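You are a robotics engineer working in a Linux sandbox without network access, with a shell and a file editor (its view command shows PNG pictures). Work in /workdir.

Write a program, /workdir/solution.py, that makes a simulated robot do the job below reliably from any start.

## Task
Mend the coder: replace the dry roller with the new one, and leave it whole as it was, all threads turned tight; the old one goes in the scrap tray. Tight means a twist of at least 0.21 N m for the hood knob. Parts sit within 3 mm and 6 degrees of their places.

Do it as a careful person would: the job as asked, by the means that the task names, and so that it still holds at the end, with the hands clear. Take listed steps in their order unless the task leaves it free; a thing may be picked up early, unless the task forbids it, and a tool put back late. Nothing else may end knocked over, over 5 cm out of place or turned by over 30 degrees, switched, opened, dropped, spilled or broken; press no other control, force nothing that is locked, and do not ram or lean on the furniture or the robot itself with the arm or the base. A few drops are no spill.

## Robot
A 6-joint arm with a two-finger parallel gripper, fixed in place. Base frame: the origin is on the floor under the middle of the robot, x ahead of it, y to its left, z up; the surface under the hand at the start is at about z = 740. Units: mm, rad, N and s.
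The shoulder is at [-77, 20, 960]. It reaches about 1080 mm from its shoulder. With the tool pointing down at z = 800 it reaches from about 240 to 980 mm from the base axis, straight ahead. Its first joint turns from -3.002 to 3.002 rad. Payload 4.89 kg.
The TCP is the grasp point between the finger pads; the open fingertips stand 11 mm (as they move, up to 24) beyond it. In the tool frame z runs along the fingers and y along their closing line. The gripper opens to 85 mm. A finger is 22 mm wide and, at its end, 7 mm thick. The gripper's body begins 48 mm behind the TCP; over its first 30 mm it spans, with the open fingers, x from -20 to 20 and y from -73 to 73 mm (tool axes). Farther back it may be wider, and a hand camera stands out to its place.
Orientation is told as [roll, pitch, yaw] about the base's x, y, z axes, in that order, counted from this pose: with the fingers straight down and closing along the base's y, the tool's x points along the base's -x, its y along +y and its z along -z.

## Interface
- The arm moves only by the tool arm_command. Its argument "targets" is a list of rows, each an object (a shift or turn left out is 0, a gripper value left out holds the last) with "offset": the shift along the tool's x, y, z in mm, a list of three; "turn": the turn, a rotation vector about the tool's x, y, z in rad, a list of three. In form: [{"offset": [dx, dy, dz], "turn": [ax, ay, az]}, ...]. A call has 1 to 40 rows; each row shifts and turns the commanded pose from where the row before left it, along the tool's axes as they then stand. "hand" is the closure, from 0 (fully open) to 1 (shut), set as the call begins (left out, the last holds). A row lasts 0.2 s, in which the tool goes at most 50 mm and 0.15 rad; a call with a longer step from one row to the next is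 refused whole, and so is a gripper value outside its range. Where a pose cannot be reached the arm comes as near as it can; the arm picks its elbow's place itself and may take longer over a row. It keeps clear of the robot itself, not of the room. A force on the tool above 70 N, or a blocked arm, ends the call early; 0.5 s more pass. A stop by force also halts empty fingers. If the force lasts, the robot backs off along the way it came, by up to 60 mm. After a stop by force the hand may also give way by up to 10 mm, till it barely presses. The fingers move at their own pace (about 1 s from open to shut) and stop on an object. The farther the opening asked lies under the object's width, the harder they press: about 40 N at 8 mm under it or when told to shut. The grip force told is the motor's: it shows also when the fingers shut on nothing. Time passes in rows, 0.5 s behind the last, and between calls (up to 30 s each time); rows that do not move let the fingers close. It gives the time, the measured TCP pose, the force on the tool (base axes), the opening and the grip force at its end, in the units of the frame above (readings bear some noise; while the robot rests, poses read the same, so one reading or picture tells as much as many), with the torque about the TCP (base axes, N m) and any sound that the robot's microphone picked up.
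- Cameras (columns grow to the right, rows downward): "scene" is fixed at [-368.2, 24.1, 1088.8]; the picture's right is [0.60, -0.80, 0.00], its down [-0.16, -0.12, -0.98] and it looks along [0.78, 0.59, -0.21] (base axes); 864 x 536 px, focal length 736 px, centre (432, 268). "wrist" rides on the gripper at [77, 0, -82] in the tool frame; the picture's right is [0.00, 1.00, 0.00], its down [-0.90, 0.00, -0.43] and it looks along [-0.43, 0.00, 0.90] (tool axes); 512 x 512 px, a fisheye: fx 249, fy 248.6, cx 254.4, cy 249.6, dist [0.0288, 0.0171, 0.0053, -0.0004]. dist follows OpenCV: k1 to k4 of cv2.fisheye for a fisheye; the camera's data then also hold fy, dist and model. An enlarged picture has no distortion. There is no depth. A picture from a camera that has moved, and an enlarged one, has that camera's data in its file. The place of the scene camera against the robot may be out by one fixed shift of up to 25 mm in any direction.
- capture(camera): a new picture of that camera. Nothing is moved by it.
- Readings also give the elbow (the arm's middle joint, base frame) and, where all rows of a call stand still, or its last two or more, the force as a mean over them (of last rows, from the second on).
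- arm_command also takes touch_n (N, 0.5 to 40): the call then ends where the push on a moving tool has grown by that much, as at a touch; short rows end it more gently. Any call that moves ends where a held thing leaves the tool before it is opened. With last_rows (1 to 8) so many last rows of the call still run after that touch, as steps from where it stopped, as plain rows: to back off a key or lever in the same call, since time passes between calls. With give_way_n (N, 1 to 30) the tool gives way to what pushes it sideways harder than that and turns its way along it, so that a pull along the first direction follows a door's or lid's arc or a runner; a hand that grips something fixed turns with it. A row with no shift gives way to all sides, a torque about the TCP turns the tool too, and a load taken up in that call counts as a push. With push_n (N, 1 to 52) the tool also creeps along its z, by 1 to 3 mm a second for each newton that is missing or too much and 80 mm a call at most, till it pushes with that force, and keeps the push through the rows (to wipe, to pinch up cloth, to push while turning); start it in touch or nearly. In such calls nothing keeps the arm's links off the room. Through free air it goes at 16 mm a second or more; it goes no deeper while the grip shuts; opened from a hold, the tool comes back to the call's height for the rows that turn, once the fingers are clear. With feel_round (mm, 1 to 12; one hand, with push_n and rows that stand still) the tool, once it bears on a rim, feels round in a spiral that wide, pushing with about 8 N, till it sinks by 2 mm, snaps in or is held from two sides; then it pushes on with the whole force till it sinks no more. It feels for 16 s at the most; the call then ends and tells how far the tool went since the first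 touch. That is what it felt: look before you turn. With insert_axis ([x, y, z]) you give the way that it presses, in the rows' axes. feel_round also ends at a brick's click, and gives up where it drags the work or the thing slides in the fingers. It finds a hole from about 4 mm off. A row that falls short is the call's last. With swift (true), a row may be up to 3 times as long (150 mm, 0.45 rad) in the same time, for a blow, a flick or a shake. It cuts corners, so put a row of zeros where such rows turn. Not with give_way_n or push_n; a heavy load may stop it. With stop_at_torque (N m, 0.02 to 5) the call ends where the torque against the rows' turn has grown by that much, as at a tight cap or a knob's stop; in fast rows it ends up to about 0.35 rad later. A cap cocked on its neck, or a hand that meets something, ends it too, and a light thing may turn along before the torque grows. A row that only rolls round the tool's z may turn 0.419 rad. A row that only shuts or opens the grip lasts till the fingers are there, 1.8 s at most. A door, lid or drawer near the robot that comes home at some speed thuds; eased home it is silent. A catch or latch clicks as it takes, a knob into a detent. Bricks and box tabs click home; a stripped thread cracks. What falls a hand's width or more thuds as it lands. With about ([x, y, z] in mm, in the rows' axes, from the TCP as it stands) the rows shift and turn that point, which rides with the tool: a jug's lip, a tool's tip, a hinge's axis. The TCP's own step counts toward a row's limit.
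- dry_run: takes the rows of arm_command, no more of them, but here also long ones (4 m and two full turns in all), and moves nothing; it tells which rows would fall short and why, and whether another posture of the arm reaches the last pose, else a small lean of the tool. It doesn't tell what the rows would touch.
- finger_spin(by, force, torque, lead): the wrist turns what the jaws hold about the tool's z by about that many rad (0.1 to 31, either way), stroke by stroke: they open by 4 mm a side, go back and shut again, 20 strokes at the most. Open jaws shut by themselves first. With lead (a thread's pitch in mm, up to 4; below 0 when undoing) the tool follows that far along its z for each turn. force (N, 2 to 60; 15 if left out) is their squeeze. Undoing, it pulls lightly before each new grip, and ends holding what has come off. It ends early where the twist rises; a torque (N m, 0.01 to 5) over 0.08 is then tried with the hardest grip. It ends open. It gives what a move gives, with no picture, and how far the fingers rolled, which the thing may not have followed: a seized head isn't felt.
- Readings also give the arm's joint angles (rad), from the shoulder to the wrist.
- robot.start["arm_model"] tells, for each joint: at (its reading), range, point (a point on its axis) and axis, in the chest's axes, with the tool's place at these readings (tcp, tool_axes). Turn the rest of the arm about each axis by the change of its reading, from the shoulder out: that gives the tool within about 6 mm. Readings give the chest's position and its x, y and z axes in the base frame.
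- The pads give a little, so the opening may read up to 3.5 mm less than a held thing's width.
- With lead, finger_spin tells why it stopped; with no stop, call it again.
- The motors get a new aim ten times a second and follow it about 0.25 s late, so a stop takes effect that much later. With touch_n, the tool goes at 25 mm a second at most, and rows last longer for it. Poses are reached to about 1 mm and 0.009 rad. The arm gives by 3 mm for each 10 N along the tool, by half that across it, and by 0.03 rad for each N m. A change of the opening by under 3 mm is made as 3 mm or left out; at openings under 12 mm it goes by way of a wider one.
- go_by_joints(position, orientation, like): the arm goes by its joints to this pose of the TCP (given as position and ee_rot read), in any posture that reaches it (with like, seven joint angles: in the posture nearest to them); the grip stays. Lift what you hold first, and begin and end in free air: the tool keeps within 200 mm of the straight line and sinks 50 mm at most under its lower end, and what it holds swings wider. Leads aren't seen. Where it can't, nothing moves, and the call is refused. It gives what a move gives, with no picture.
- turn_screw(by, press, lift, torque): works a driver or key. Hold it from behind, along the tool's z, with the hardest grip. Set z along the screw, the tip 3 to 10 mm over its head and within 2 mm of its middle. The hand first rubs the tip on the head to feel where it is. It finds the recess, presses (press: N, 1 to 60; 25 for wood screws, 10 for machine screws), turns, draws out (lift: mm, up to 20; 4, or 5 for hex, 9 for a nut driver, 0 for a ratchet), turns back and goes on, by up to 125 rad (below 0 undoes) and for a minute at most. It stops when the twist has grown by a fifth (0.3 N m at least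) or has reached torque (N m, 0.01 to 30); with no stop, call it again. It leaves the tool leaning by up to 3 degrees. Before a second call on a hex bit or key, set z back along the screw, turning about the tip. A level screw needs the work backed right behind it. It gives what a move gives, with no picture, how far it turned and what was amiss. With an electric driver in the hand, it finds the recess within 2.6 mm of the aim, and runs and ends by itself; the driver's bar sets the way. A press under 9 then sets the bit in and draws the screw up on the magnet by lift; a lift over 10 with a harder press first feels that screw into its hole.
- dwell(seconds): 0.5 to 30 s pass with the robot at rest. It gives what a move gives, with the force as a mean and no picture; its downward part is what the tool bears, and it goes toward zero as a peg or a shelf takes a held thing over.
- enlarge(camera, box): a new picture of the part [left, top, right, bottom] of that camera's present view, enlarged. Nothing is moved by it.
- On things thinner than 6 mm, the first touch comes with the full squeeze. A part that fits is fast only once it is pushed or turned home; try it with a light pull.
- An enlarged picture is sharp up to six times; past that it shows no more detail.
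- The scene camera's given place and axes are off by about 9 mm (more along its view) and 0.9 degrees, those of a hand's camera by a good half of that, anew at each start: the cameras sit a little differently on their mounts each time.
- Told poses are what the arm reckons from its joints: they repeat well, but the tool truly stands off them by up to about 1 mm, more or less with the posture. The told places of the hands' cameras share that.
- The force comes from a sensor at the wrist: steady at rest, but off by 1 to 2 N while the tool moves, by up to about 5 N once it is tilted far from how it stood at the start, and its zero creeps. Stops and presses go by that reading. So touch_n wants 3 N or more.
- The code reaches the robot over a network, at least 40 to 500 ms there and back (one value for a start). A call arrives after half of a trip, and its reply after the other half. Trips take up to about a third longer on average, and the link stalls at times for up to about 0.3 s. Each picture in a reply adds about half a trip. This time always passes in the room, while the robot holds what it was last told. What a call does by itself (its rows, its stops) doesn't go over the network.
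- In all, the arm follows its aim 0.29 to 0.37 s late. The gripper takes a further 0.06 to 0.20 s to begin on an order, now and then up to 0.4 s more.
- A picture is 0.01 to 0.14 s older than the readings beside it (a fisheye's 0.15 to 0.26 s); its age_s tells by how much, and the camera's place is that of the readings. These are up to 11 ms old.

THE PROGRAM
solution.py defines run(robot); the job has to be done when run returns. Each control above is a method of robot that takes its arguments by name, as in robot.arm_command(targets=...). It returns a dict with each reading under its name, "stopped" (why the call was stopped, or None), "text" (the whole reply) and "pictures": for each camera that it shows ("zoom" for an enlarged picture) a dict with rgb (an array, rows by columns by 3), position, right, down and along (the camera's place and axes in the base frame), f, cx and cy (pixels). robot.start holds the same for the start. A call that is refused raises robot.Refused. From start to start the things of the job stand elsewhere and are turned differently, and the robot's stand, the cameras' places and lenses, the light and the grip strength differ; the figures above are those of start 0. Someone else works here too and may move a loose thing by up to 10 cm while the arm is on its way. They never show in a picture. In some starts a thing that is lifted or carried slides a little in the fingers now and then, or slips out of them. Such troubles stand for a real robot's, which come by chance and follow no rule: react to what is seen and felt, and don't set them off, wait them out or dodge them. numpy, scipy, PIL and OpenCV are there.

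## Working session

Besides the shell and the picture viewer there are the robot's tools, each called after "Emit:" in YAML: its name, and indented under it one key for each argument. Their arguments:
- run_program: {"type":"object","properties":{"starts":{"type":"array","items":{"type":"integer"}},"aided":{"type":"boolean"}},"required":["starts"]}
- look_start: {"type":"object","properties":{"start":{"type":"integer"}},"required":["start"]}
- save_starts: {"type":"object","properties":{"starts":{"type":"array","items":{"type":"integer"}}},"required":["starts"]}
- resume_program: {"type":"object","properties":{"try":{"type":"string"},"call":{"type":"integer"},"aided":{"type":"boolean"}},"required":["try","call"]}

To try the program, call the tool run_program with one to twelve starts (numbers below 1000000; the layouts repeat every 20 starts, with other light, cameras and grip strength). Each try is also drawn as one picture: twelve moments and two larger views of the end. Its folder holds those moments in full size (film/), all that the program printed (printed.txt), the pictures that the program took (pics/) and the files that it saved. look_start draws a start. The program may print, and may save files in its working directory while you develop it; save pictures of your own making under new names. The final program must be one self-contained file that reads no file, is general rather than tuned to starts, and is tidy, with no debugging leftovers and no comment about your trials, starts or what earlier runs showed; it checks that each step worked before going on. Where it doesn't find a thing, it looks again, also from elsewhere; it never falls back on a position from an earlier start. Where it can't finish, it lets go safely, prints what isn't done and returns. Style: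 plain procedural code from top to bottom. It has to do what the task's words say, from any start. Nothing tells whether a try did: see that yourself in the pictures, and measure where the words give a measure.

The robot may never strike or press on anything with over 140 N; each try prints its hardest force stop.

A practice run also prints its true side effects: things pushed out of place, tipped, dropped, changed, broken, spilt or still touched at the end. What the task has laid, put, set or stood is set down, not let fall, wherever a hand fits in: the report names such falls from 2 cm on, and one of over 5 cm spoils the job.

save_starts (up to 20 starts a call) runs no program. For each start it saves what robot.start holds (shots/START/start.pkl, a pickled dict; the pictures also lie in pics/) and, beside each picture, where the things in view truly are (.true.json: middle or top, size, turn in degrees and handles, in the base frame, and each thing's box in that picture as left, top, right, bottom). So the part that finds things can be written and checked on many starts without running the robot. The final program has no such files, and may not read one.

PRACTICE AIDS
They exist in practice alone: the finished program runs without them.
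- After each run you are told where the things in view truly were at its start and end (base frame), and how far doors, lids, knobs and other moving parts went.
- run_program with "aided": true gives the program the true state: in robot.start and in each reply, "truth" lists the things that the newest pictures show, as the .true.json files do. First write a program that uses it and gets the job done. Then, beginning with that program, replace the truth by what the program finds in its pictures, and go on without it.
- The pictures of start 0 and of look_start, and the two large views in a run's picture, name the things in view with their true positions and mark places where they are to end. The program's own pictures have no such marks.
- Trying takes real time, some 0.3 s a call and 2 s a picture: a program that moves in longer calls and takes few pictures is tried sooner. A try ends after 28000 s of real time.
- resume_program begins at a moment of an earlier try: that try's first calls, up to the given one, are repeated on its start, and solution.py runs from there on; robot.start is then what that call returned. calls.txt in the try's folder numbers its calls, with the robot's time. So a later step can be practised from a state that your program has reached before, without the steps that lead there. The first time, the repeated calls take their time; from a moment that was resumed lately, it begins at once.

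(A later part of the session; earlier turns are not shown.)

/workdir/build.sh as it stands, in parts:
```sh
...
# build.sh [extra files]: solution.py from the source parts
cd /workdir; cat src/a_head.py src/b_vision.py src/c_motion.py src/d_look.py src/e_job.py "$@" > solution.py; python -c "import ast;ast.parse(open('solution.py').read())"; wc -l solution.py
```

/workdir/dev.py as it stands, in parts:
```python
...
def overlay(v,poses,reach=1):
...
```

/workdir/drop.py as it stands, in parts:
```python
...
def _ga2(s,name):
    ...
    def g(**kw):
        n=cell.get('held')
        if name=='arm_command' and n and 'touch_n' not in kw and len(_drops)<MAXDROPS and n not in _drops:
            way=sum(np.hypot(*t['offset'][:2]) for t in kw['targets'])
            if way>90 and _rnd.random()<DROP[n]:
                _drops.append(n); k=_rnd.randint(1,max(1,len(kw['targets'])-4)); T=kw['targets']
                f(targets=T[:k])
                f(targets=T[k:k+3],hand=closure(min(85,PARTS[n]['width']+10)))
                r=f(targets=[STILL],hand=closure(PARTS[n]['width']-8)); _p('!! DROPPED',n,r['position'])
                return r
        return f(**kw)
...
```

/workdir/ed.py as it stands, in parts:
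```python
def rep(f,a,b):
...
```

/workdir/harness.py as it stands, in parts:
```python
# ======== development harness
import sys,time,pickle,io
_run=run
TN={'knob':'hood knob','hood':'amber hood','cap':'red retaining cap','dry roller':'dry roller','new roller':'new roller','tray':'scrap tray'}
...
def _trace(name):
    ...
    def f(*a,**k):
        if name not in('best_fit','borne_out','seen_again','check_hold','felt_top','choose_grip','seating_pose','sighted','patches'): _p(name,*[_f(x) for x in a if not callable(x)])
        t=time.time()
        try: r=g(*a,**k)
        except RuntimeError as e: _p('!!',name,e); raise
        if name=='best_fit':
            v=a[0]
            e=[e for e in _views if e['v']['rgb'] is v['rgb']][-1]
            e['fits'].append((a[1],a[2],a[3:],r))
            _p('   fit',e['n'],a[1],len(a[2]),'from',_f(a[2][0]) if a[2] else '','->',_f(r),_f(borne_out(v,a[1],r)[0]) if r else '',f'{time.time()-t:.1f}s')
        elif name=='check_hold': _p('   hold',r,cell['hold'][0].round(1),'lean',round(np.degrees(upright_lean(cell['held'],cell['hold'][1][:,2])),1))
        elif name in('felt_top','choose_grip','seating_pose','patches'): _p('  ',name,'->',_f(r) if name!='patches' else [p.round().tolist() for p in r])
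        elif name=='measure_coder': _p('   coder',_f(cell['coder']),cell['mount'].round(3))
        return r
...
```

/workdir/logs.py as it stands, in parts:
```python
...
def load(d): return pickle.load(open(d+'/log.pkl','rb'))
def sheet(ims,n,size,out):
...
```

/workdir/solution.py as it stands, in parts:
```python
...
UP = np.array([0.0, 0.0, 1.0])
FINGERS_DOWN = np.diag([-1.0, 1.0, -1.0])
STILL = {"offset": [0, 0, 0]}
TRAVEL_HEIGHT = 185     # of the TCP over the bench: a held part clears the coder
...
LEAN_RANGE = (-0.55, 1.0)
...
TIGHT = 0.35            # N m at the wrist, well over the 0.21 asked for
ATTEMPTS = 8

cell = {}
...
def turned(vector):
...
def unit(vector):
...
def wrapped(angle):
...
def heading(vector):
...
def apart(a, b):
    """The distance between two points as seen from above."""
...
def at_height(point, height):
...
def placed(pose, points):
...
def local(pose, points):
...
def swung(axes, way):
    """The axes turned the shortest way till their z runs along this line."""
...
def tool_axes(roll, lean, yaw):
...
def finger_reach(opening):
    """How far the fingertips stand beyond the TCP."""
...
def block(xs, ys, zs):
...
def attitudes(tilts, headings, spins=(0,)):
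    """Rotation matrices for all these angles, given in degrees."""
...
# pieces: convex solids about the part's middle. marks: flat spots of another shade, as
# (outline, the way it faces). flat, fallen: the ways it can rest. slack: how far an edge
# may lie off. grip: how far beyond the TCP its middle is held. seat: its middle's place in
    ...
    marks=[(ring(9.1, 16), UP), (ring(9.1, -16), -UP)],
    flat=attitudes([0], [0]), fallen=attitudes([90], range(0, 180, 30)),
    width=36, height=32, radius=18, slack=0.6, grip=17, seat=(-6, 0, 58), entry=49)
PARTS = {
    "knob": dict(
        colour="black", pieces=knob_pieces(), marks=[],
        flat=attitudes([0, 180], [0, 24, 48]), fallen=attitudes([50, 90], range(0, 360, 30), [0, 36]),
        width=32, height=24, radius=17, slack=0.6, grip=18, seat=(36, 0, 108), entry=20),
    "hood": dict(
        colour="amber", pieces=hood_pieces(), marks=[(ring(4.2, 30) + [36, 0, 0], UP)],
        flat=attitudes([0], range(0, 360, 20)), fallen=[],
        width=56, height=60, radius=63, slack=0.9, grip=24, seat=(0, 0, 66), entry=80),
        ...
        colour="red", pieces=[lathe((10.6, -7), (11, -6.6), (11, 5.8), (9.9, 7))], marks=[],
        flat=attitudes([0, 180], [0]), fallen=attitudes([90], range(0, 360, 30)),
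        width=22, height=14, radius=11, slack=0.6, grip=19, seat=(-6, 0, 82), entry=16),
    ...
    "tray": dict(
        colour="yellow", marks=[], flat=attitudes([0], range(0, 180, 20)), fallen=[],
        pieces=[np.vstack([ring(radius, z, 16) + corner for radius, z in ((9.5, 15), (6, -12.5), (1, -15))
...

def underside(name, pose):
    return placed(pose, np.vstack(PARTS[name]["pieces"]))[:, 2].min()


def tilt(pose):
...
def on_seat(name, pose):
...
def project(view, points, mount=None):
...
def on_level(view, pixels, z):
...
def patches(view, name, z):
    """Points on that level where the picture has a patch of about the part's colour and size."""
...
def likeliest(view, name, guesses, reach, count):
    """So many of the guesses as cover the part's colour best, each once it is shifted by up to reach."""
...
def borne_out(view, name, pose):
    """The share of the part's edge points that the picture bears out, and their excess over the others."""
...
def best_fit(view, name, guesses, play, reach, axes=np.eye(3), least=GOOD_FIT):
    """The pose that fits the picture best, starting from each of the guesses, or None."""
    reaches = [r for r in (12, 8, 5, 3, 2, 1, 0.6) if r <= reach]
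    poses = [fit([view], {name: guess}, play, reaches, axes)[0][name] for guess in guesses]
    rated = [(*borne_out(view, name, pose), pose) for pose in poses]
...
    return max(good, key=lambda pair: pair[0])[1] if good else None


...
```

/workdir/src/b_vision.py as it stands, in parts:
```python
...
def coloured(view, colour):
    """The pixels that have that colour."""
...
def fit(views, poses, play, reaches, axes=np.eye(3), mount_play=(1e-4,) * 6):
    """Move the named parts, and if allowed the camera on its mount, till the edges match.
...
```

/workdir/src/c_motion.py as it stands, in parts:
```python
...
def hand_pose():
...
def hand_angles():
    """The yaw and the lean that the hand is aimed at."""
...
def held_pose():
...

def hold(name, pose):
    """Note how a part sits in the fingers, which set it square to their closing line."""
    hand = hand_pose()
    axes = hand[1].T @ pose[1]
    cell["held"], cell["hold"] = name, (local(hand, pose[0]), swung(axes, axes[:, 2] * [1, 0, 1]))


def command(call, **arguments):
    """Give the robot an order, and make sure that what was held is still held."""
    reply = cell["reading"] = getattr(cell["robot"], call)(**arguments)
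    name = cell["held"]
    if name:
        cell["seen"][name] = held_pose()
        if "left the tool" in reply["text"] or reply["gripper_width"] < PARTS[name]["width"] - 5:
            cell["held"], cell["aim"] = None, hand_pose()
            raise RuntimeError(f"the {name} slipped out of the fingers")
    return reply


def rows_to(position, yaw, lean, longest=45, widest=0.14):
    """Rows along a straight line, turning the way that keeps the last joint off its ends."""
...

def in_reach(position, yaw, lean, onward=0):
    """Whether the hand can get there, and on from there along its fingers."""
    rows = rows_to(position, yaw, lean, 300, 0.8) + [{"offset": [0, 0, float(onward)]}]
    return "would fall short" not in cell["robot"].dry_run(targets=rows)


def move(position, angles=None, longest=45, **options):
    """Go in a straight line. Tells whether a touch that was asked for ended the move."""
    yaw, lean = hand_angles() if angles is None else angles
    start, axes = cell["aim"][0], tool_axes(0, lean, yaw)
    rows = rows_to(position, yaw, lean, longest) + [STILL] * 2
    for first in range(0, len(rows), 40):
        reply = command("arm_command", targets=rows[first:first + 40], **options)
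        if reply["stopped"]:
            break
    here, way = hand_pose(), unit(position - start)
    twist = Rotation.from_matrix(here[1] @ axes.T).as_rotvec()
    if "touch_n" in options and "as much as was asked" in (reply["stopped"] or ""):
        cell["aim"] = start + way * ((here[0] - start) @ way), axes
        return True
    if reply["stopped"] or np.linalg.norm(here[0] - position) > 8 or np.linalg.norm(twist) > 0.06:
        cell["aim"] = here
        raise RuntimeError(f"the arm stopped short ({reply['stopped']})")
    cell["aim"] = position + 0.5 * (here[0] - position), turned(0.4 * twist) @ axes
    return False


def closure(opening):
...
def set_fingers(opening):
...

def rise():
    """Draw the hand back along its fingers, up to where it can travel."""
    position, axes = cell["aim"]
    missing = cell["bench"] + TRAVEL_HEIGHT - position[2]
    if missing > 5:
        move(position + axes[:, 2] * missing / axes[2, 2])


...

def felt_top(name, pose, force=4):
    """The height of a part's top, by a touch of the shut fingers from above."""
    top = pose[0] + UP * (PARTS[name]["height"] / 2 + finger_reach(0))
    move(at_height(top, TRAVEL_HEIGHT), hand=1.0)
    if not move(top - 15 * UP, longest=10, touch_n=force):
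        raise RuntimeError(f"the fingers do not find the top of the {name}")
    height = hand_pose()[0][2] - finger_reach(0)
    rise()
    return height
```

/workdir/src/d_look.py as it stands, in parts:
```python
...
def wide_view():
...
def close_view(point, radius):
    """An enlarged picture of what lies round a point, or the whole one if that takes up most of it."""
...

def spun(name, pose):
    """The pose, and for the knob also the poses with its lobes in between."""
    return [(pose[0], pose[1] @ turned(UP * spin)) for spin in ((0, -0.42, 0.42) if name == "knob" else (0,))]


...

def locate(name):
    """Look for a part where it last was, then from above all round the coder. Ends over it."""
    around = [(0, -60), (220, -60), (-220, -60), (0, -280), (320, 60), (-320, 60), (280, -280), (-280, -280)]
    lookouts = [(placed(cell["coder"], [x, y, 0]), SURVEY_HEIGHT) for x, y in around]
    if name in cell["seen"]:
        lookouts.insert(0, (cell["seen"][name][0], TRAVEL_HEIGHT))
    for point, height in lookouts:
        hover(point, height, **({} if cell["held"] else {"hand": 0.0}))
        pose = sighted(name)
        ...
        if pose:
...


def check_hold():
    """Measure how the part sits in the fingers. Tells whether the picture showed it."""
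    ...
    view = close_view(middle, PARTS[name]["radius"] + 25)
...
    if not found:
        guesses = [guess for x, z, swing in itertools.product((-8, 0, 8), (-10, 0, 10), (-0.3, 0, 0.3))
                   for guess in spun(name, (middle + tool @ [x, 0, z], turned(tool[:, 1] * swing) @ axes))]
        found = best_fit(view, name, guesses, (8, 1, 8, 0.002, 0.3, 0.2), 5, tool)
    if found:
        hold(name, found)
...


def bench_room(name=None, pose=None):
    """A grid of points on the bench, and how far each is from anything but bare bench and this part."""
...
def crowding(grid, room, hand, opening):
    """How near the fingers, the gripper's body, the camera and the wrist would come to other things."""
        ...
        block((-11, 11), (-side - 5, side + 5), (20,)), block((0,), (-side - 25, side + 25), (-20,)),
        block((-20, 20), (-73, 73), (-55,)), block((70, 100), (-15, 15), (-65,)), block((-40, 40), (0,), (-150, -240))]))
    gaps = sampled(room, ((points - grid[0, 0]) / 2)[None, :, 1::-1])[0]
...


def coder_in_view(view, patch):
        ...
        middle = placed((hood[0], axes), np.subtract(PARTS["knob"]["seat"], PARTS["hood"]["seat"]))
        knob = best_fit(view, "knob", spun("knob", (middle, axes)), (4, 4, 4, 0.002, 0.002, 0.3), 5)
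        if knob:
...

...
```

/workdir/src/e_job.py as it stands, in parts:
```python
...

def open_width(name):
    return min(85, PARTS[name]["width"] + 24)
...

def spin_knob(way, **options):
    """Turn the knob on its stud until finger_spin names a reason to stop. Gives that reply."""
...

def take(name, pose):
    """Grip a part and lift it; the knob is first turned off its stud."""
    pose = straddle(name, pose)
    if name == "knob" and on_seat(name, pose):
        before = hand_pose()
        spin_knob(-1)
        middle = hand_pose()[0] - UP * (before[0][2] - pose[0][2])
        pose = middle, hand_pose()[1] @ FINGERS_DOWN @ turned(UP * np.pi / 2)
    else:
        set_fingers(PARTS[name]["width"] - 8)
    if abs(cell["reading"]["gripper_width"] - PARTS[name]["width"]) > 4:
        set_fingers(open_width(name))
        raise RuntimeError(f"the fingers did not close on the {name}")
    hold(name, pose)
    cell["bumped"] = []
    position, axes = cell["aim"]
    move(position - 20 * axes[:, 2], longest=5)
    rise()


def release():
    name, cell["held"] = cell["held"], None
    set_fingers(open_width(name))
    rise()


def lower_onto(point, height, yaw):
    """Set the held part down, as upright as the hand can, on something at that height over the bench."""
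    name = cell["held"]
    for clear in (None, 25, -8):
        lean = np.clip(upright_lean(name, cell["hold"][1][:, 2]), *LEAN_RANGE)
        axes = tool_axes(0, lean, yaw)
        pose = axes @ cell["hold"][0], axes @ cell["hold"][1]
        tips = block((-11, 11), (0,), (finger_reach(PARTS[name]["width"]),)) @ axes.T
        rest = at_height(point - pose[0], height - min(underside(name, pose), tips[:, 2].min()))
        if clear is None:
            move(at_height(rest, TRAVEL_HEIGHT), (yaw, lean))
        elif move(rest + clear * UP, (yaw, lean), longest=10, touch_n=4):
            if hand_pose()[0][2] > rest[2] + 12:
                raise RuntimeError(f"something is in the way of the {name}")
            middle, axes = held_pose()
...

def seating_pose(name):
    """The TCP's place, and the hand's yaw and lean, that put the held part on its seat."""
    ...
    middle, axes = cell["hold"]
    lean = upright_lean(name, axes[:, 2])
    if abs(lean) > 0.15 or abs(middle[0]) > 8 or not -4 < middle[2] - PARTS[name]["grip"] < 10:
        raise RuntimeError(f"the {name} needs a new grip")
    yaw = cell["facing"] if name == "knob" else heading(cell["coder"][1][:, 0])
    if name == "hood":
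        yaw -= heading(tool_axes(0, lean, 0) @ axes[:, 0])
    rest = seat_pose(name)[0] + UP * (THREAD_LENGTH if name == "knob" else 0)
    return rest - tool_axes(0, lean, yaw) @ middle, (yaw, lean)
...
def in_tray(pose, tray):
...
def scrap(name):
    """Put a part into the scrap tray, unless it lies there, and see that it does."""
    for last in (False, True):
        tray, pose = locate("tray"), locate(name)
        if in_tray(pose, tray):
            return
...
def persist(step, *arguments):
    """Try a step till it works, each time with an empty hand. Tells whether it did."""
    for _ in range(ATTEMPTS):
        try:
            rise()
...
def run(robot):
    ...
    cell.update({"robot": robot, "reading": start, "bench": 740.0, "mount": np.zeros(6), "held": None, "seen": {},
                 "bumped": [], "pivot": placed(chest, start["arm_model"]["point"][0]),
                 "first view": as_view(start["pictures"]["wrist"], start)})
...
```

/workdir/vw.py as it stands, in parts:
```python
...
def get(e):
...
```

```bash
cd /workdir && cat > e4.py <<'EOF'
from ed import rep
import re
# ---- parts
rep('a','''flat, fallen: the ways it can rest.''','''rests: the ways it can lie.''')
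rep('a','''flat=attitudes([0], [0]), fallen=attitudes([90], range(0, 180, 30)),''','''rests=attitudes([0], [0]) + attitudes([90], range(0, 180, 20)),''')
rep('a','''flat=attitudes([0, 180], [0, 24, 48]), fallen=attitudes([50, 90], range(0, 360, 30), [0, 36]),''',
 '''rests=attitudes([0, 180], [0, 24, 48]) + attitudes([52, 90], range(0, 360, 20), [36]),''')
rep('a','''flat=attitudes([0], range(0, 360, 20)), fallen=[],''','''rests=attitudes([0, 180], range(0, 360, 10)) + attitudes([90], range(0, 360, 10), [0, 90, 180, 270]),''')
rep('a','''flat=attitudes([0, 180], [0]), fallen=attitudes([90], range(0, 360, 30)),''','''rests=attitudes([0, 180], [0]) + attitudes([90], range(0, 360, 20)),''')
rep('a','''flat=attitudes([0], range(0, 180, 20)), fallen=[],''','''rests=attitudes([0], range(0, 180, 10)),''')
rep('a','''def underside(name, pose):
    return placed(pose, np.vstack(PARTS[name]["pieces"]))[:, 2].min()
''','''def corners_of(name, pose):
    return placed(pose, np.vstack(PARTS[name]["pieces"]))


def underside(name, pose):
    return corners_of(name, pose)[:, 2].min()


def breadth(name, pose, way):
    return np.ptp(corners_of(name, pose) @ way)
''')
rep('a','ATTEMPTS = 8','ATTEMPTS = 10')
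# ---- vision
rep('b','''    """The pose that fits the picture best, starting from each of the guesses, or None."""''',
 '''    """The pose that fits the picture best, starting from each of the guesses, or None. A near tie goes to the first."""''')
rep('b','''    good = [(excess, pose) for share, excess, pose in rated if share > least]''',
 '''    good = [(excess + 8 * (pose is poses[0]), pose) for share, excess, pose in rated if share > least]''')
# ---- motion
rep('c','''    cell["held"], cell["hold"] = name, (local(hand, pose[0]), swung(axes, axes[:, 2] * [1, 0, 1]))
''','''    square = axes[:, 2] * ([0, 1, 0] if crosswise(axes) else [1, 0, 1])
    cell["held"], cell["hold"] = name, (local(hand, pose[0]), swung(axes, square))
''')
rep('c','''def hold(name, pose):''','''def crosswise(axes):
    """Whether a part with these axes in the tool's frame lies with top and bottom toward the fingers."""
    return abs(axes[1, 2]) > 0.7


def hold(name, pose):''')
rep('c','''< PARTS[name]["width"] - 5:''','''< cell["span"] - 5:''')
rep('c','''def in_reach(position, yaw, lean, onward=0):
    """Whether the hand can get there, and on from there along its fingers."""
    rows = rows_to(position, yaw, lean, 300, 0.8) + [{"offset": [0, 0, float(onward)]}]
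''','''def in_reach(path, yaw, lean):
    """Whether the hand can get to each of these points in turn."""
    onward = np.diff(path, axis=0) @ tool_axes(0, lean, yaw)
    rows = rows_to(path[0], yaw, lean, 300, 0.8) + [{"offset": step.tolist()} for step in onward]
''')
rep('c','''    rows = rows_to(position, yaw, lean, longest) + [STILL] * 2
''','''    rows = rows_to(position, yaw, lean, min(longest, 25) if cell["held"] else longest) + [STILL] * 2
''')
s=open('src/c_motion.py').read()
a=s.index('def rise():'); b=s.index('def felt_top')
s=s[:a]+'''def approach(position, angles, **options):
    """Go to a place in the air, or as near to it as the arm reaches."""
    outward = unit((position - cell["pivot"]) * [1, 1, 0])
    for nearer in (0, 30, 60, 100, 150, 220, 300, -100):
        if in_reach([position - nearer * outward], *angles):
            return move(position - nearer * outward, angles, **options)
    raise RuntimeError("the arm does not reach that far")


def rise():
    """Go up to where the hand can travel."""
    if cell["aim"][0][2] < cell["bench"] + TRAVEL_HEIGHT - 5:
        approach(at_height(cell["aim"][0], TRAVEL_HEIGHT), hand_angles())


def hover(point, height=TRAVEL_HEIGHT, yaw=None, **options):
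    """Go over a point with the fingers down. With each new attempt the camera looks from another side."""
    rise()
    if yaw is None:
        yaw = cell["facing"] + (0, 0.9, -0.9, 1.8, -1.8)[cell["attempt"] % 5]
    approach(at_height(point, height), (yaw, 0), **options)


'''+s[b:]
open('src/c_motion.py','w').write(s)
# ---- looking
s=open('src/d_look.py').read()
a=s.index('def spun('); b=s.index('def locate(')
s=s[:a]+'''def twins(name, pose):
    """The pose, and those that are easily taken for it: the knob's with its lobes between, the cap's reversed."""
    turns = {"knob": [UP * 0.42, UP * -0.42], "cap": [[np.pi, 0, 0]]}.get(name, [])
    return [pose] + [(pose[0], pose[1] @ turned(turn)) for turn in turns]


def seen_again(name, pose):
    """The part's pose if it still is about where it was, else None."""
    view = close_view(pose[0], PARTS[name]["radius"] + 25)
    level, loose = (4, 4, 0.2, 0.002, 0.002, 0.15), (4, 4, 4, 0.1, 0.1, 0.15)
    for play, least in ((level, 0.75), (loose, 0.75), (level, 0.5)):
        found = best_fit(view, name, twins(name, pose), play, 5, least=least)
        if found:
            return found
    return None


def resting_poses(view, name, patch, levels):
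    """The likeliest poses of a part that shows as this patch and lies on one of these levels over the bench."""
    pixel = project(view, patch)
    return likeliest(view, name, [
        (on_level(view, pixel, cell["bench"] + level - underside(name, (np.zeros(3), axes))), axes)
        for axes in PARTS[name]["rests"] for level in levels], 25, 12 + 4 * len(levels))


def sighted(name):
    """The part's pose as the camera finds it from here, else None."""
    part, last = PARTS[name], cell["seen"].get(name)
    found = last and seen_again(name, last)
    if found:
        return found
    near, reach = (last or cell["coder"])[0], 4 + part["radius"] / 7
    spots = sorted(patches(wide_view(), name, cell["bench"] + 0.7 * part["height"]), key=lambda spot: apart(spot, near))
    views = []
    for spot in spots[:8]:
        views.append(close_view(spot, part["radius"] + 35))
        guesses = resting_poses(views[-1], name, spot, [0])
        found = best_fit(views[-1], name, guesses, (8, 8, 0.2, 0.002, 0.002, 0.3), reach, least=0.75)
        if found:
            return found
    for spot, view in zip(spots[:4], views):
        guesses = resting_poses(view, name, spot, [0, 36, 70, 96] if apart(spot, cell["coder"][0]) < 150 else [0])
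        found = best_fit(view, name, guesses, (8, 8, 8, 0.3, 0.3, 0.3), reach)
        if found:
            return found
    return None


'''+s[b:]
open('src/d_look.py','w').write(s)
rep('d','spun("knob"','twins("knob"')
rep('d','''    found = best_fit(view, name, [(middle, axes)], (3, 1, 4, 0.002, 0.02, 0.2), 5, tool)
    if not found:
        guesses = [guess for x, z, swing in itertools.product((-8, 0, 8), (-10, 0, 10), (-0.3, 0, 0.3))
                   for guess in spun(name, (middle + tool @ [x, 0, z], turned(tool[:, 1] * swing) @ axes))]
        found = best_fit(view, name, guesses, (8, 1, 8, 0.002, 0.3, 0.2), 5, tool)
''','''    found = best_fit(view, name, twins(name, (middle, axes)), (3, 1, 4, 0.002, 0.02, 0.2), 5, tool, 0.72)
    if not found:
        guesses = [guess for x, z, swing in itertools.product(range(-10, 11, 5), range(-15, 16, 5), (0, -0.2, 0.2, -0.4, 0.4))
                   for guess in twins(name, (middle + tool @ [x, 0, z], turned(tool[:, 1] * swing) @ axes))]
        guesses = [(middle, axes)] + likeliest(view, name, guesses, 0, 12)
        found = best_fit(view, name, guesses, (5, 1, 5, 0.002, 0.1, 0.2), 5, tool, 0.6)
''')
# ---- job
s=open('src/e_job.py').read()
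a=s.index('def open_width('); b=s.index('def spin_knob(')
s=s[:a]+'''def open_width(span):
    return min(85, span + 24)


def fingertips(axes, span):
    """How far the fingertips reach below the TCP when they hold something that wide."""
    return -(block((-11, 11), (0,), (finger_reach(span),)) @ axes.T)[:, 2].min()


def grip_point(name, pose, axes):
    """The TCP's place to grip a part: the part short of the palm, the fingertips short of what it rests on."""
    x, _, z = local((pose[0], axes), corners_of(name, pose)).T
    point = pose[0] - max(PARTS[name]["grip"], -z[np.abs(x) < 20].min() - 6) * axes[:, 2]
    lowest = point[2] - fingertips(axes, breadth(name, pose, axes[:, 1]))
    return point + axes[:, 2] * max(0, underside(name, pose) + 2 - lowest) / axes[2, 2]


def upright_lean(name, axes):
    """The lean that sets a part upright which has these axes in the tool's frame.

    A hood held crosswise is stood on end, from where the next grip can right it.
    """
    if name == "dry roller" or (crosswise(axes) and name != "hood"):
        return 0.0
    x, _, z = FINGERS_DOWN @ axes[:, 0 if crosswise(axes) else 2]
    lean = -np.arctan2(x, z)
    lean = (lean + 1.2) % np.pi - 1.2 if name == "new roller" or crosswise(axes) else (lean + 2.4) % (2 * np.pi) - 2.4
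    return lean if abs(lean) > 0.025 else 0.0


def seat_yaw(name):
    """The yaw at which the fingers pass the print wheel and the stud; it is reversed with each new attempt."""
    return cell["facing"] if name == "knob" else heading(cell["coder"][1][:, 0]) + np.pi * (cell["attempt"] % 2)


def choose_grip(name, pose):
    """The hand's yaw and lean to take a part: in reach, clear of other things, and fit to set it upright."""
    if on_seat(name, pose):
        return seat_yaw(name), 0
    if name == "hood":
        yaws = heading(pose[1][:, 0 if abs(pose[1][2, 0]) < 0.8 else 2]) + np.radians([0, 180])
    elif np.sin(tilt(pose)) > 0.15:
        yaws = heading(pose[1][:, 2]) + np.radians([0, 180, 90, 270] if np.sin(tilt(pose)) > 0.95 else [0, 180])
    else:
        yaws = cell["facing"] + np.radians(np.arange(0, 360, 7.5))
    grid, room = bench_room(name, pose)
    options = []
    for yaw, lean in itertools.product(yaws, (0, -0.3, -0.55, 0.3)):
        axes = tool_axes(0, lean, yaw)
        point, held = grip_point(name, pose, axes), axes.T @ pose[1]
        needed = upright_lean(name, held)
        cost = crowding(grid, room, (point, axes), open_width(breadth(name, pose, axes[:, 1])))
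        cost += 0.05 * abs(wrapped(yaw - cell["facing"])) + 2 * abs(lean)
        cost += 5 * abs(needed - np.clip(needed, *LEAN_RANGE)) + 6 * (crosswise(held) and name != "dry roller")
        cost += sum(5 for other in cell["in vain"] if abs(wrapped(yaw - other)) < 0.2)
        options.append((cost, yaw, lean, point, axes[:, 2]))
    for _, yaw, lean, point, way in sorted(options, key=lambda option: option[0]):
        if in_reach([at_height(point - 70 * way, TRAVEL_HEIGHT), point - 70 * way, point, at_height(point, TRAVEL_HEIGHT)], yaw, lean):
            cell["in vain"].append(yaw)
            return yaw, lean
    raise RuntimeError(f"the {name} is out of reach")


def straddle(name, pose):
    """Bring the open fingers down round a part, looking at it on the way. Gives its pose."""
    yaw, lean = choose_grip(name, pose)
    axes = tool_axes(0, lean, yaw)
    cell["span"] = breadth(name, pose, axes[:, 1])
    move(at_height(grip_point(name, pose, axes) - 70 * axes[:, 2], TRAVEL_HEIGHT), (yaw, lean), hand=closure(open_width(cell["span"])))
    for back in (70, 35, 0):
        if move(grip_point(name, pose, axes) - back * axes[:, 2], (yaw, lean), longest=10, touch_n=4):
            raise RuntimeError(f"the hand touched something on its way to the {name}")
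        found = seen_again(name, pose)
        cell["seen"][name] = found or pose
        if not found or abs((found[0] - hand_pose()[0]) @ axes[:, 1]) > 7 or found[1][:, 2] @ pose[1][:, 2] < 0.9:
            raise RuntimeError(f"the {name} does not lie as it did")
        if abs(lean) < 0.4 or np.linalg.norm(found[0] - pose[0]) > 6:
            pose = found
    return pose


'''+s[b:]
a=s.index('def take(name'); b=s.index('def seating_pose(')
s=s[:a]+'''def take(name, pose):
    """Grip a part and lift it; the knob is first turned off its stud."""
    pose = straddle(name, pose)
    if name == "knob" and on_seat(name, pose):
        depth = hand_pose()[0][2] - pose[0][2]
        spin_knob(-1)
        pose = hand_pose()[0] - UP * depth, hand_pose()[1] @ FINGERS_DOWN @ turned(UP * np.pi / 2)
    else:
        set_fingers(cell["span"] - 8)
    if abs(cell["reading"]["gripper_width"] - cell["span"]) > 4:
        set_fingers(open_width(cell["span"]))
        raise RuntimeError(f"the fingers did not close on the {name}")
    hold(name, pose)
    cell["in vain"] = []
    cell["set down"].discard(name)
    move(cell["aim"][0] + 20 * UP, longest=5)
    rise()


def release():
    cell["set down"].add(cell["held"])
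    cell["held"] = None
    set_fingers(open_width(cell["span"]))
    rise()


def resting_hand(point, height, yaw):
    """The TCP's place and the lean that rest the held part, as upright as they can, at that height over the bench."""
    name, (middle, held) = cell["held"], cell["hold"]
    lean = np.clip(upright_lean(name, held), *LEAN_RANGE)
    axes = tool_axes(0, lean, yaw)
    below = max(-underside(name, (axes @ middle, axes @ held)), fingertips(axes, cell["span"]))
    return at_height(point - axes @ middle, height + below), lean


def lower_onto(point, height, yaw):
    """Set the held part down on something at that height over the bench."""
    name = cell["held"]
    for clear in (None, 25, -8):
        rest, lean = resting_hand(point, height, yaw)
        if clear is None:
            move(at_height(rest, TRAVEL_HEIGHT), (yaw, lean))
        elif move(rest + clear * UP, (yaw, lean), longest=10, touch_n=4):
            if hand_pose()[0][2] > rest[2] + 12:
                raise RuntimeError(f"something is in the way of the {name}")
            middle, axes = held_pose()
            if abs(axes[2, 2]) > 0.9:
                axes = swung(axes, UP)
            cell["seen"][name] = at_height(middle, height - underside(name, (np.zeros(3), axes))), axes
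            return release()
        check_hold()
    raise RuntimeError(f"the {name} came to no rest")


def park():
    """Set the held part down on a bare spot of the bench before the coder."""
    name = cell["held"]
    hover(cell["coder"][0], yaw=cell["facing"])
    check_hold()
    grid, room = bench_room()
    x, y, _ = np.moveaxis(local(cell["coder"], grid), -1, 0)
    cost = np.hypot(x, y) + 6 * np.maximum(PARTS[name]["radius"] + 70 - room, 0) + 1000 * (y > -100)
    best = np.unravel_index(cost.argmin(), cost.shape)
    if room[best] < PARTS[name]["radius"] + 15:
        raise RuntimeError(f"there is no room on the bench for the {name}")
    options = []
    for turn in np.radians(np.arange(-165, 181, 15)):
        yaw = cell["facing"] + turn
        rest, lean = resting_hand(grid[best], 0, yaw)
        cost = crowding(grid, room, (rest, tool_axes(0, lean, yaw)), open_width(cell["span"]))
        options.append((cost + 0.1 * abs(turn), yaw, lean, rest))
    for _, yaw, lean, rest in sorted(options, key=lambda option: option[0]):
        if in_reach([at_height(rest, TRAVEL_HEIGHT), rest], yaw, lean):
            return lower_onto(grid[best], 0, yaw)
    raise RuntimeError(f"the arm does not reach the free spot for the {name}")


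'''+s[b:]
open('src/e_job.py','w').write(s)
rep('e','''    lean = upright_lean(name, axes[:, 2])
    if abs(lean) > 0.15 or abs(middle[0])''','''    lean = upright_lean(name, axes)
    if crosswise(axes) or abs(lean) > 0.15 or abs(middle[0])''')
rep('e','''    yaw = cell["facing"] if name == "knob" else heading(cell["coder"][1][:, 0])
    if name == "hood":
        yaw -= heading(tool_axes(0, lean, 0) @ axes[:, 0])
''','''    yaw = seat_yaw(name)
    if name == "hood":
        yaw = heading(cell["coder"][1][:, 0]) - heading(tool_axes(0, lean, 0) @ axes[:, 0])
''')
rep('e','''            set_fingers(open_width(name))
            return
''','''            set_fingers(open_width(cell["span"]))
            return
''')
rep('e','''unless it lies there, and see that it does."""''','''unless it was set down there, and see that it lies there."""''')
rep('e','''        if in_tray(pose, tray):''','''        if in_tray(pose, tray) and name in cell["set down"]:''')
rep('e','''    for _ in range(ATTEMPTS):
        try:''','''    for cell["attempt"] in range(ATTEMPTS):
        try:''')
rep('e','''"bumped": [], "pivot"''','''"in vain": [], "set down": set(), "pivot"''')
rep('d','''(-40, 40), (0,), (-150, -240))]))''','''(-40, 40), (0,), (-150, -240, -330))]))''')
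EOF
python e4.py && sed -i "s/upright_lean(cell\['held'\],cell\['hold'\]\[1\]\[:,2\])/upright_lean(cell['held'],cell['hold'][1])/; s/^import sys,time,pickle,io/import sys,time,pickle,io,warnings; warnings.filterwarnings('ignore',message='Gimbal')/" harness.py && sed -i "s/PARTS\[n\]\['width'\]/cell['span']/g" drop.py && ./build.sh harness.py drop.py && python -m pyflakes solution.py 2>&1 | head
cat > t17.py <<'EOF'
# offline: run the first-sight search on every logged close view in which a part lies free and the search was used
import sys,glob; pat=sys.argv[1]; sys.argv=['','runs/020_start13']
exec(open('vw.py').read().split("if __name__")[0]); exec(open('src/c_motion.py').read()); exec(open('src/d_look.py').read())
seen=set()
for d in sorted(glob.glob(pat)):
    for e in pickle.load(open(d+'/views.pkl','rb')):
        if not e['cell'].get('coder') or not e['fits'] or e['cell']['held']: continue
        n=e['fits'][0][0]; t=[t for t in e['truth'] or [] if t['name']==TN[n] and 'centre' in t]
        if not t or t[0]['centre'][2]>795 and t[0]['tilt']<5: continue
        t=t[0]; v=get(e); c=np.array(t['centre']); dist=np.linalg.norm(c-v['position']); px=project(v,c)
        key=(d,n,tuple(c//5),t['tilt'],dist//100)
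        if key in seen or dist<215 or np.abs(px-256).max()>120 or n=='tray' or (t['tilt']==0 and n!='hood' and np.random.rand()<.7): continue
        seen.add(key); t0=time.time()
        spot=c+[3,-4,0]; reach=4+PARTS[n]['radius']/7
        f=best_fit(v,n,resting_poses(v,n,spot,[0]),(8,8,.2,.002,.002,.3),reach,least=.75); how='level'
        if not f: f=best_fit(v,n,resting_poses(v,n,spot,[0,36,70,96] if apart(spot,cell['coder'][0])<150 else [0]),(8,8,8,.3,.3,.3),reach); how='loose'
        tl=np.degrees(tilt(f)) if f else -1; dt=min(abs(tl-t['tilt']),abs(180-tl-t['tilt']) if 'roller' in n else 999)
        bad=not f or dt>8 or np.linalg.norm(f[0]-c)>5 or (n=='hood' and t['tilt']==0 and abs(wrapped(heading(f[1][:,0])-np.radians(t['yaw'])))>.1)
        if bad or t['tilt']>0: print('BAD' if bad else 'ok ',d[9:],e['n'],n,int(dist),'true tilt',t['tilt'],how,round(tl),(f[0]-c).round(1) if f else '',round(float(borne_out(v,n,f)[0]),2) if f else '',f'{time.time()-t0:.1f}s')
print(len(seen))
EOF
python t17.py 'runs/020_*'
```

```text
1203 solution.py
python3.13: No module named pyflakes
ok  start1 165 dry roller 262 true tilt 90 level 90 [0.5 0.2 0.9] 0.77 0.2s
ok  start11 65 knob 324 true tilt 90 level 90 [ 4.7  0.5 -0.9] 0.86 0.6s
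BAD start13 250 knob 261 true tilt 180 loose -1   1.8s
BAD start13 284 knob 263 true tilt 90 loose -1   1.5s
ok  start14 131 dry roller 263 true tilt 180 level 0 [ 0.9  0.9 -0.9] 1.0 0.1s
BAD start14 162 dry roller 257 true tilt 180 level 0 [ 2.6  0.8 -4.9] 0.78 0.1s
ok  start14 193 new roller 295 true tilt 90 level 90 [ 2.3  2.  -0.4] 0.79 0.1s
ok  start2 49 knob 262 true tilt 180 loose 174 [ 0.2 -0.1 -2.1] 0.85 0.9s
ok  start2 261 hood 260 true tilt 90 level 90 [ 0.4 -0.6 -0. ] 1.0 0.6s
ok  start2 291 hood 251 true tilt 90 level 90 [ 0.1 -0.8  0.1] 0.99 0.6s
ok  start2 304 hood 242 true tilt 90 level 90 [ 0.4 -1.3  0. ] 0.98 0.7s
BAD start3 135 dry roller 258 true tilt 0 level 0 [ 2.9  0.4 -4.3] 0.79 0.1s
ok  start3 216 cap 277 true tilt 180 level 180 [2.1 0.4 0.2] 0.97 0.2s
ok  start3 247 cap 267 true tilt 90 level 90 [ 1.3 -0.7  0.2] 1.0 0.3s
ok  start4 99 cap 280 true tilt 180 level 180 [1.8 0.8 0.3] 0.99 0.3s
ok  start4 229 cap 267 true tilt 90 level 90 [0.8 0.9 0.3] 1.0 0.3s
ok  start4 346 cap 271 true tilt 180 level 180 [0.8 0.5 0.3] 0.94 0.3s
BAD start5 72 hood 243 true tilt 38 loose -1   3.2s
BAD start5 78 hood 335 true tilt 38 loose 103 [-4.  -3.3 15.1] 0.69 3.2s
ok  start6 99 cap 280 true tilt 180 level 180 [0.8 1.2 0.1] 0.99 0.2s
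BAD start6 136 dry roller 329 true tilt 90 loose -1   0.4s
BAD start6 169 dry roller 628 true tilt 90 loose -1   0.4s
BAD start6 260 dry roller 508 true tilt 90 loose -1   0.4s
BAD start6 426 dry roller 257 true tilt 90 loose -1   0.5s
BAD start8 163 dry roller 258 true tilt 0 level 0 [ 1.1  3.5 -3.9] 0.76 0.1s
ok  start8 240 cap 261 true tilt 180 level 180 [1.3 1.  0.6] 1.0 0.2s
ok  start8 343 cap 270 true tilt 180 level 180 [1.3 1.2 0.6] 0.96 0.2s
ok  start8 445 cap 272 true tilt 180 level 180 [1.4 1.9 0.6] 0.97 0.2s
ok  start9 167 new roller 333 true tilt 180 level 0 [ 3.  -1.9 -0.2] 0.96 0.1s
ok  start9 170 new roller 261 true tilt 180 level 0 [ 0.7 -0.6 -0.2] 1.0 0.1s
51
```

```bash
cd /workdir && cat > t18.py <<'EOF'
import sys,glob; A=sys.argv[1:]; sys.argv=['','runs/020_start13']
exec(open('vw.py').read().split("if __name__")[0]); exec(open('src/c_motion.py').read()); exec(open('src/d_look.py').read())
ims=[]
for a in A:
    d,k,n=a.split(':'); e=[e for e in pickle.load(open('runs/'+d+'/views.pkl','rb')) if e['n']==int(k)][0]; v=get(e)
    t=[t for t in e['truth'] if t['name']==TN[n] and 'centre' in t][0]; c=np.array(t['centre'])
    G=resting_poses(v,n,c+[3,-4,0],[0,36,70,96] if n=='hood' else [0])
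    P=[fit([v],{n:g},(8,8,8,.3,.3,.3),(5,3,2,1,.6))[0][n] for g in G]; R=[borne_out(v,n,p) for p in P]; i=np.argmax([r[0] for r in R])
    print(a,[int(np.degrees(tilt(g))) for g in G],R[i],P[i][0]-c,np.degrees(tilt(P[i])))
    ims.append(overlay(v,{n:P[i]})); ims.append(np.dstack([coloured(v,PARTS[n]['colour'])*255]*3).astype(np.uint8))
sheet(ims,4,380,'w/a.png')
EOF
python t18.py 020_start13:250:knob 020_start13:284:knob "020_start6:136:dry roller" "020_start6:426:dry roller" 020_start5:72:hood 020_start2:49:knob
```

```text
020_start13:250:knob [180, 90, 179, 90, 90, 89, 90, 90, 89, 90, 90, 90, 51, 89, 90, 90] (np.float64(0.4731182795698925), np.int64(-54)) [ 6.52 -2.13 -0.51] 90.74704974024817
020_start13:284:knob [52, 51, 52, 51, 52, 52, 52, 51, 0, 52, 52, 90, 0, 180, 52, 51] (np.float64(0.49206349206349204), np.int64(-66)) [ 2.46  0.76 -7.74] 72.41821055003014
020_start6:136:dry roller [89, 90, 90, 90, 90, 90, 89, 90, 90, 0] (np.float64(0.2), np.int64(-35)) [ 4.51 20.81  0.3 ] 91.10164043301145
020_start6:426:dry roller [90, 90, 90, 90, 90, 90, 90, 89, 89, 0] (np.float64(0.6748466257668712), np.int64(4)) [-0.85  0.9   1.55] 86.44374286105305
020_start5:72:hood [90, 180, 180, 90, 90, 0, 90, 0, 90, 89, 0, 180, 90, 0, 89, 0, 180, 89, 90, 180, 89, 89, 180, 89, 90, 180, 0, 0] (np.float64(0.5964912280701754), np.int64(-12)) [ -0.32  20.11 -24.37] 100.36444074613293
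020_start2:49:knob [180, 0, 52, 179, 51, 51, 52, 52, 51, 51, 52, 52, 52, 52, 52, 51] (np.float64(0.8484848484848485), np.int64(54)) [-0.34  0.05 -7.62] 6.57234094625657
```

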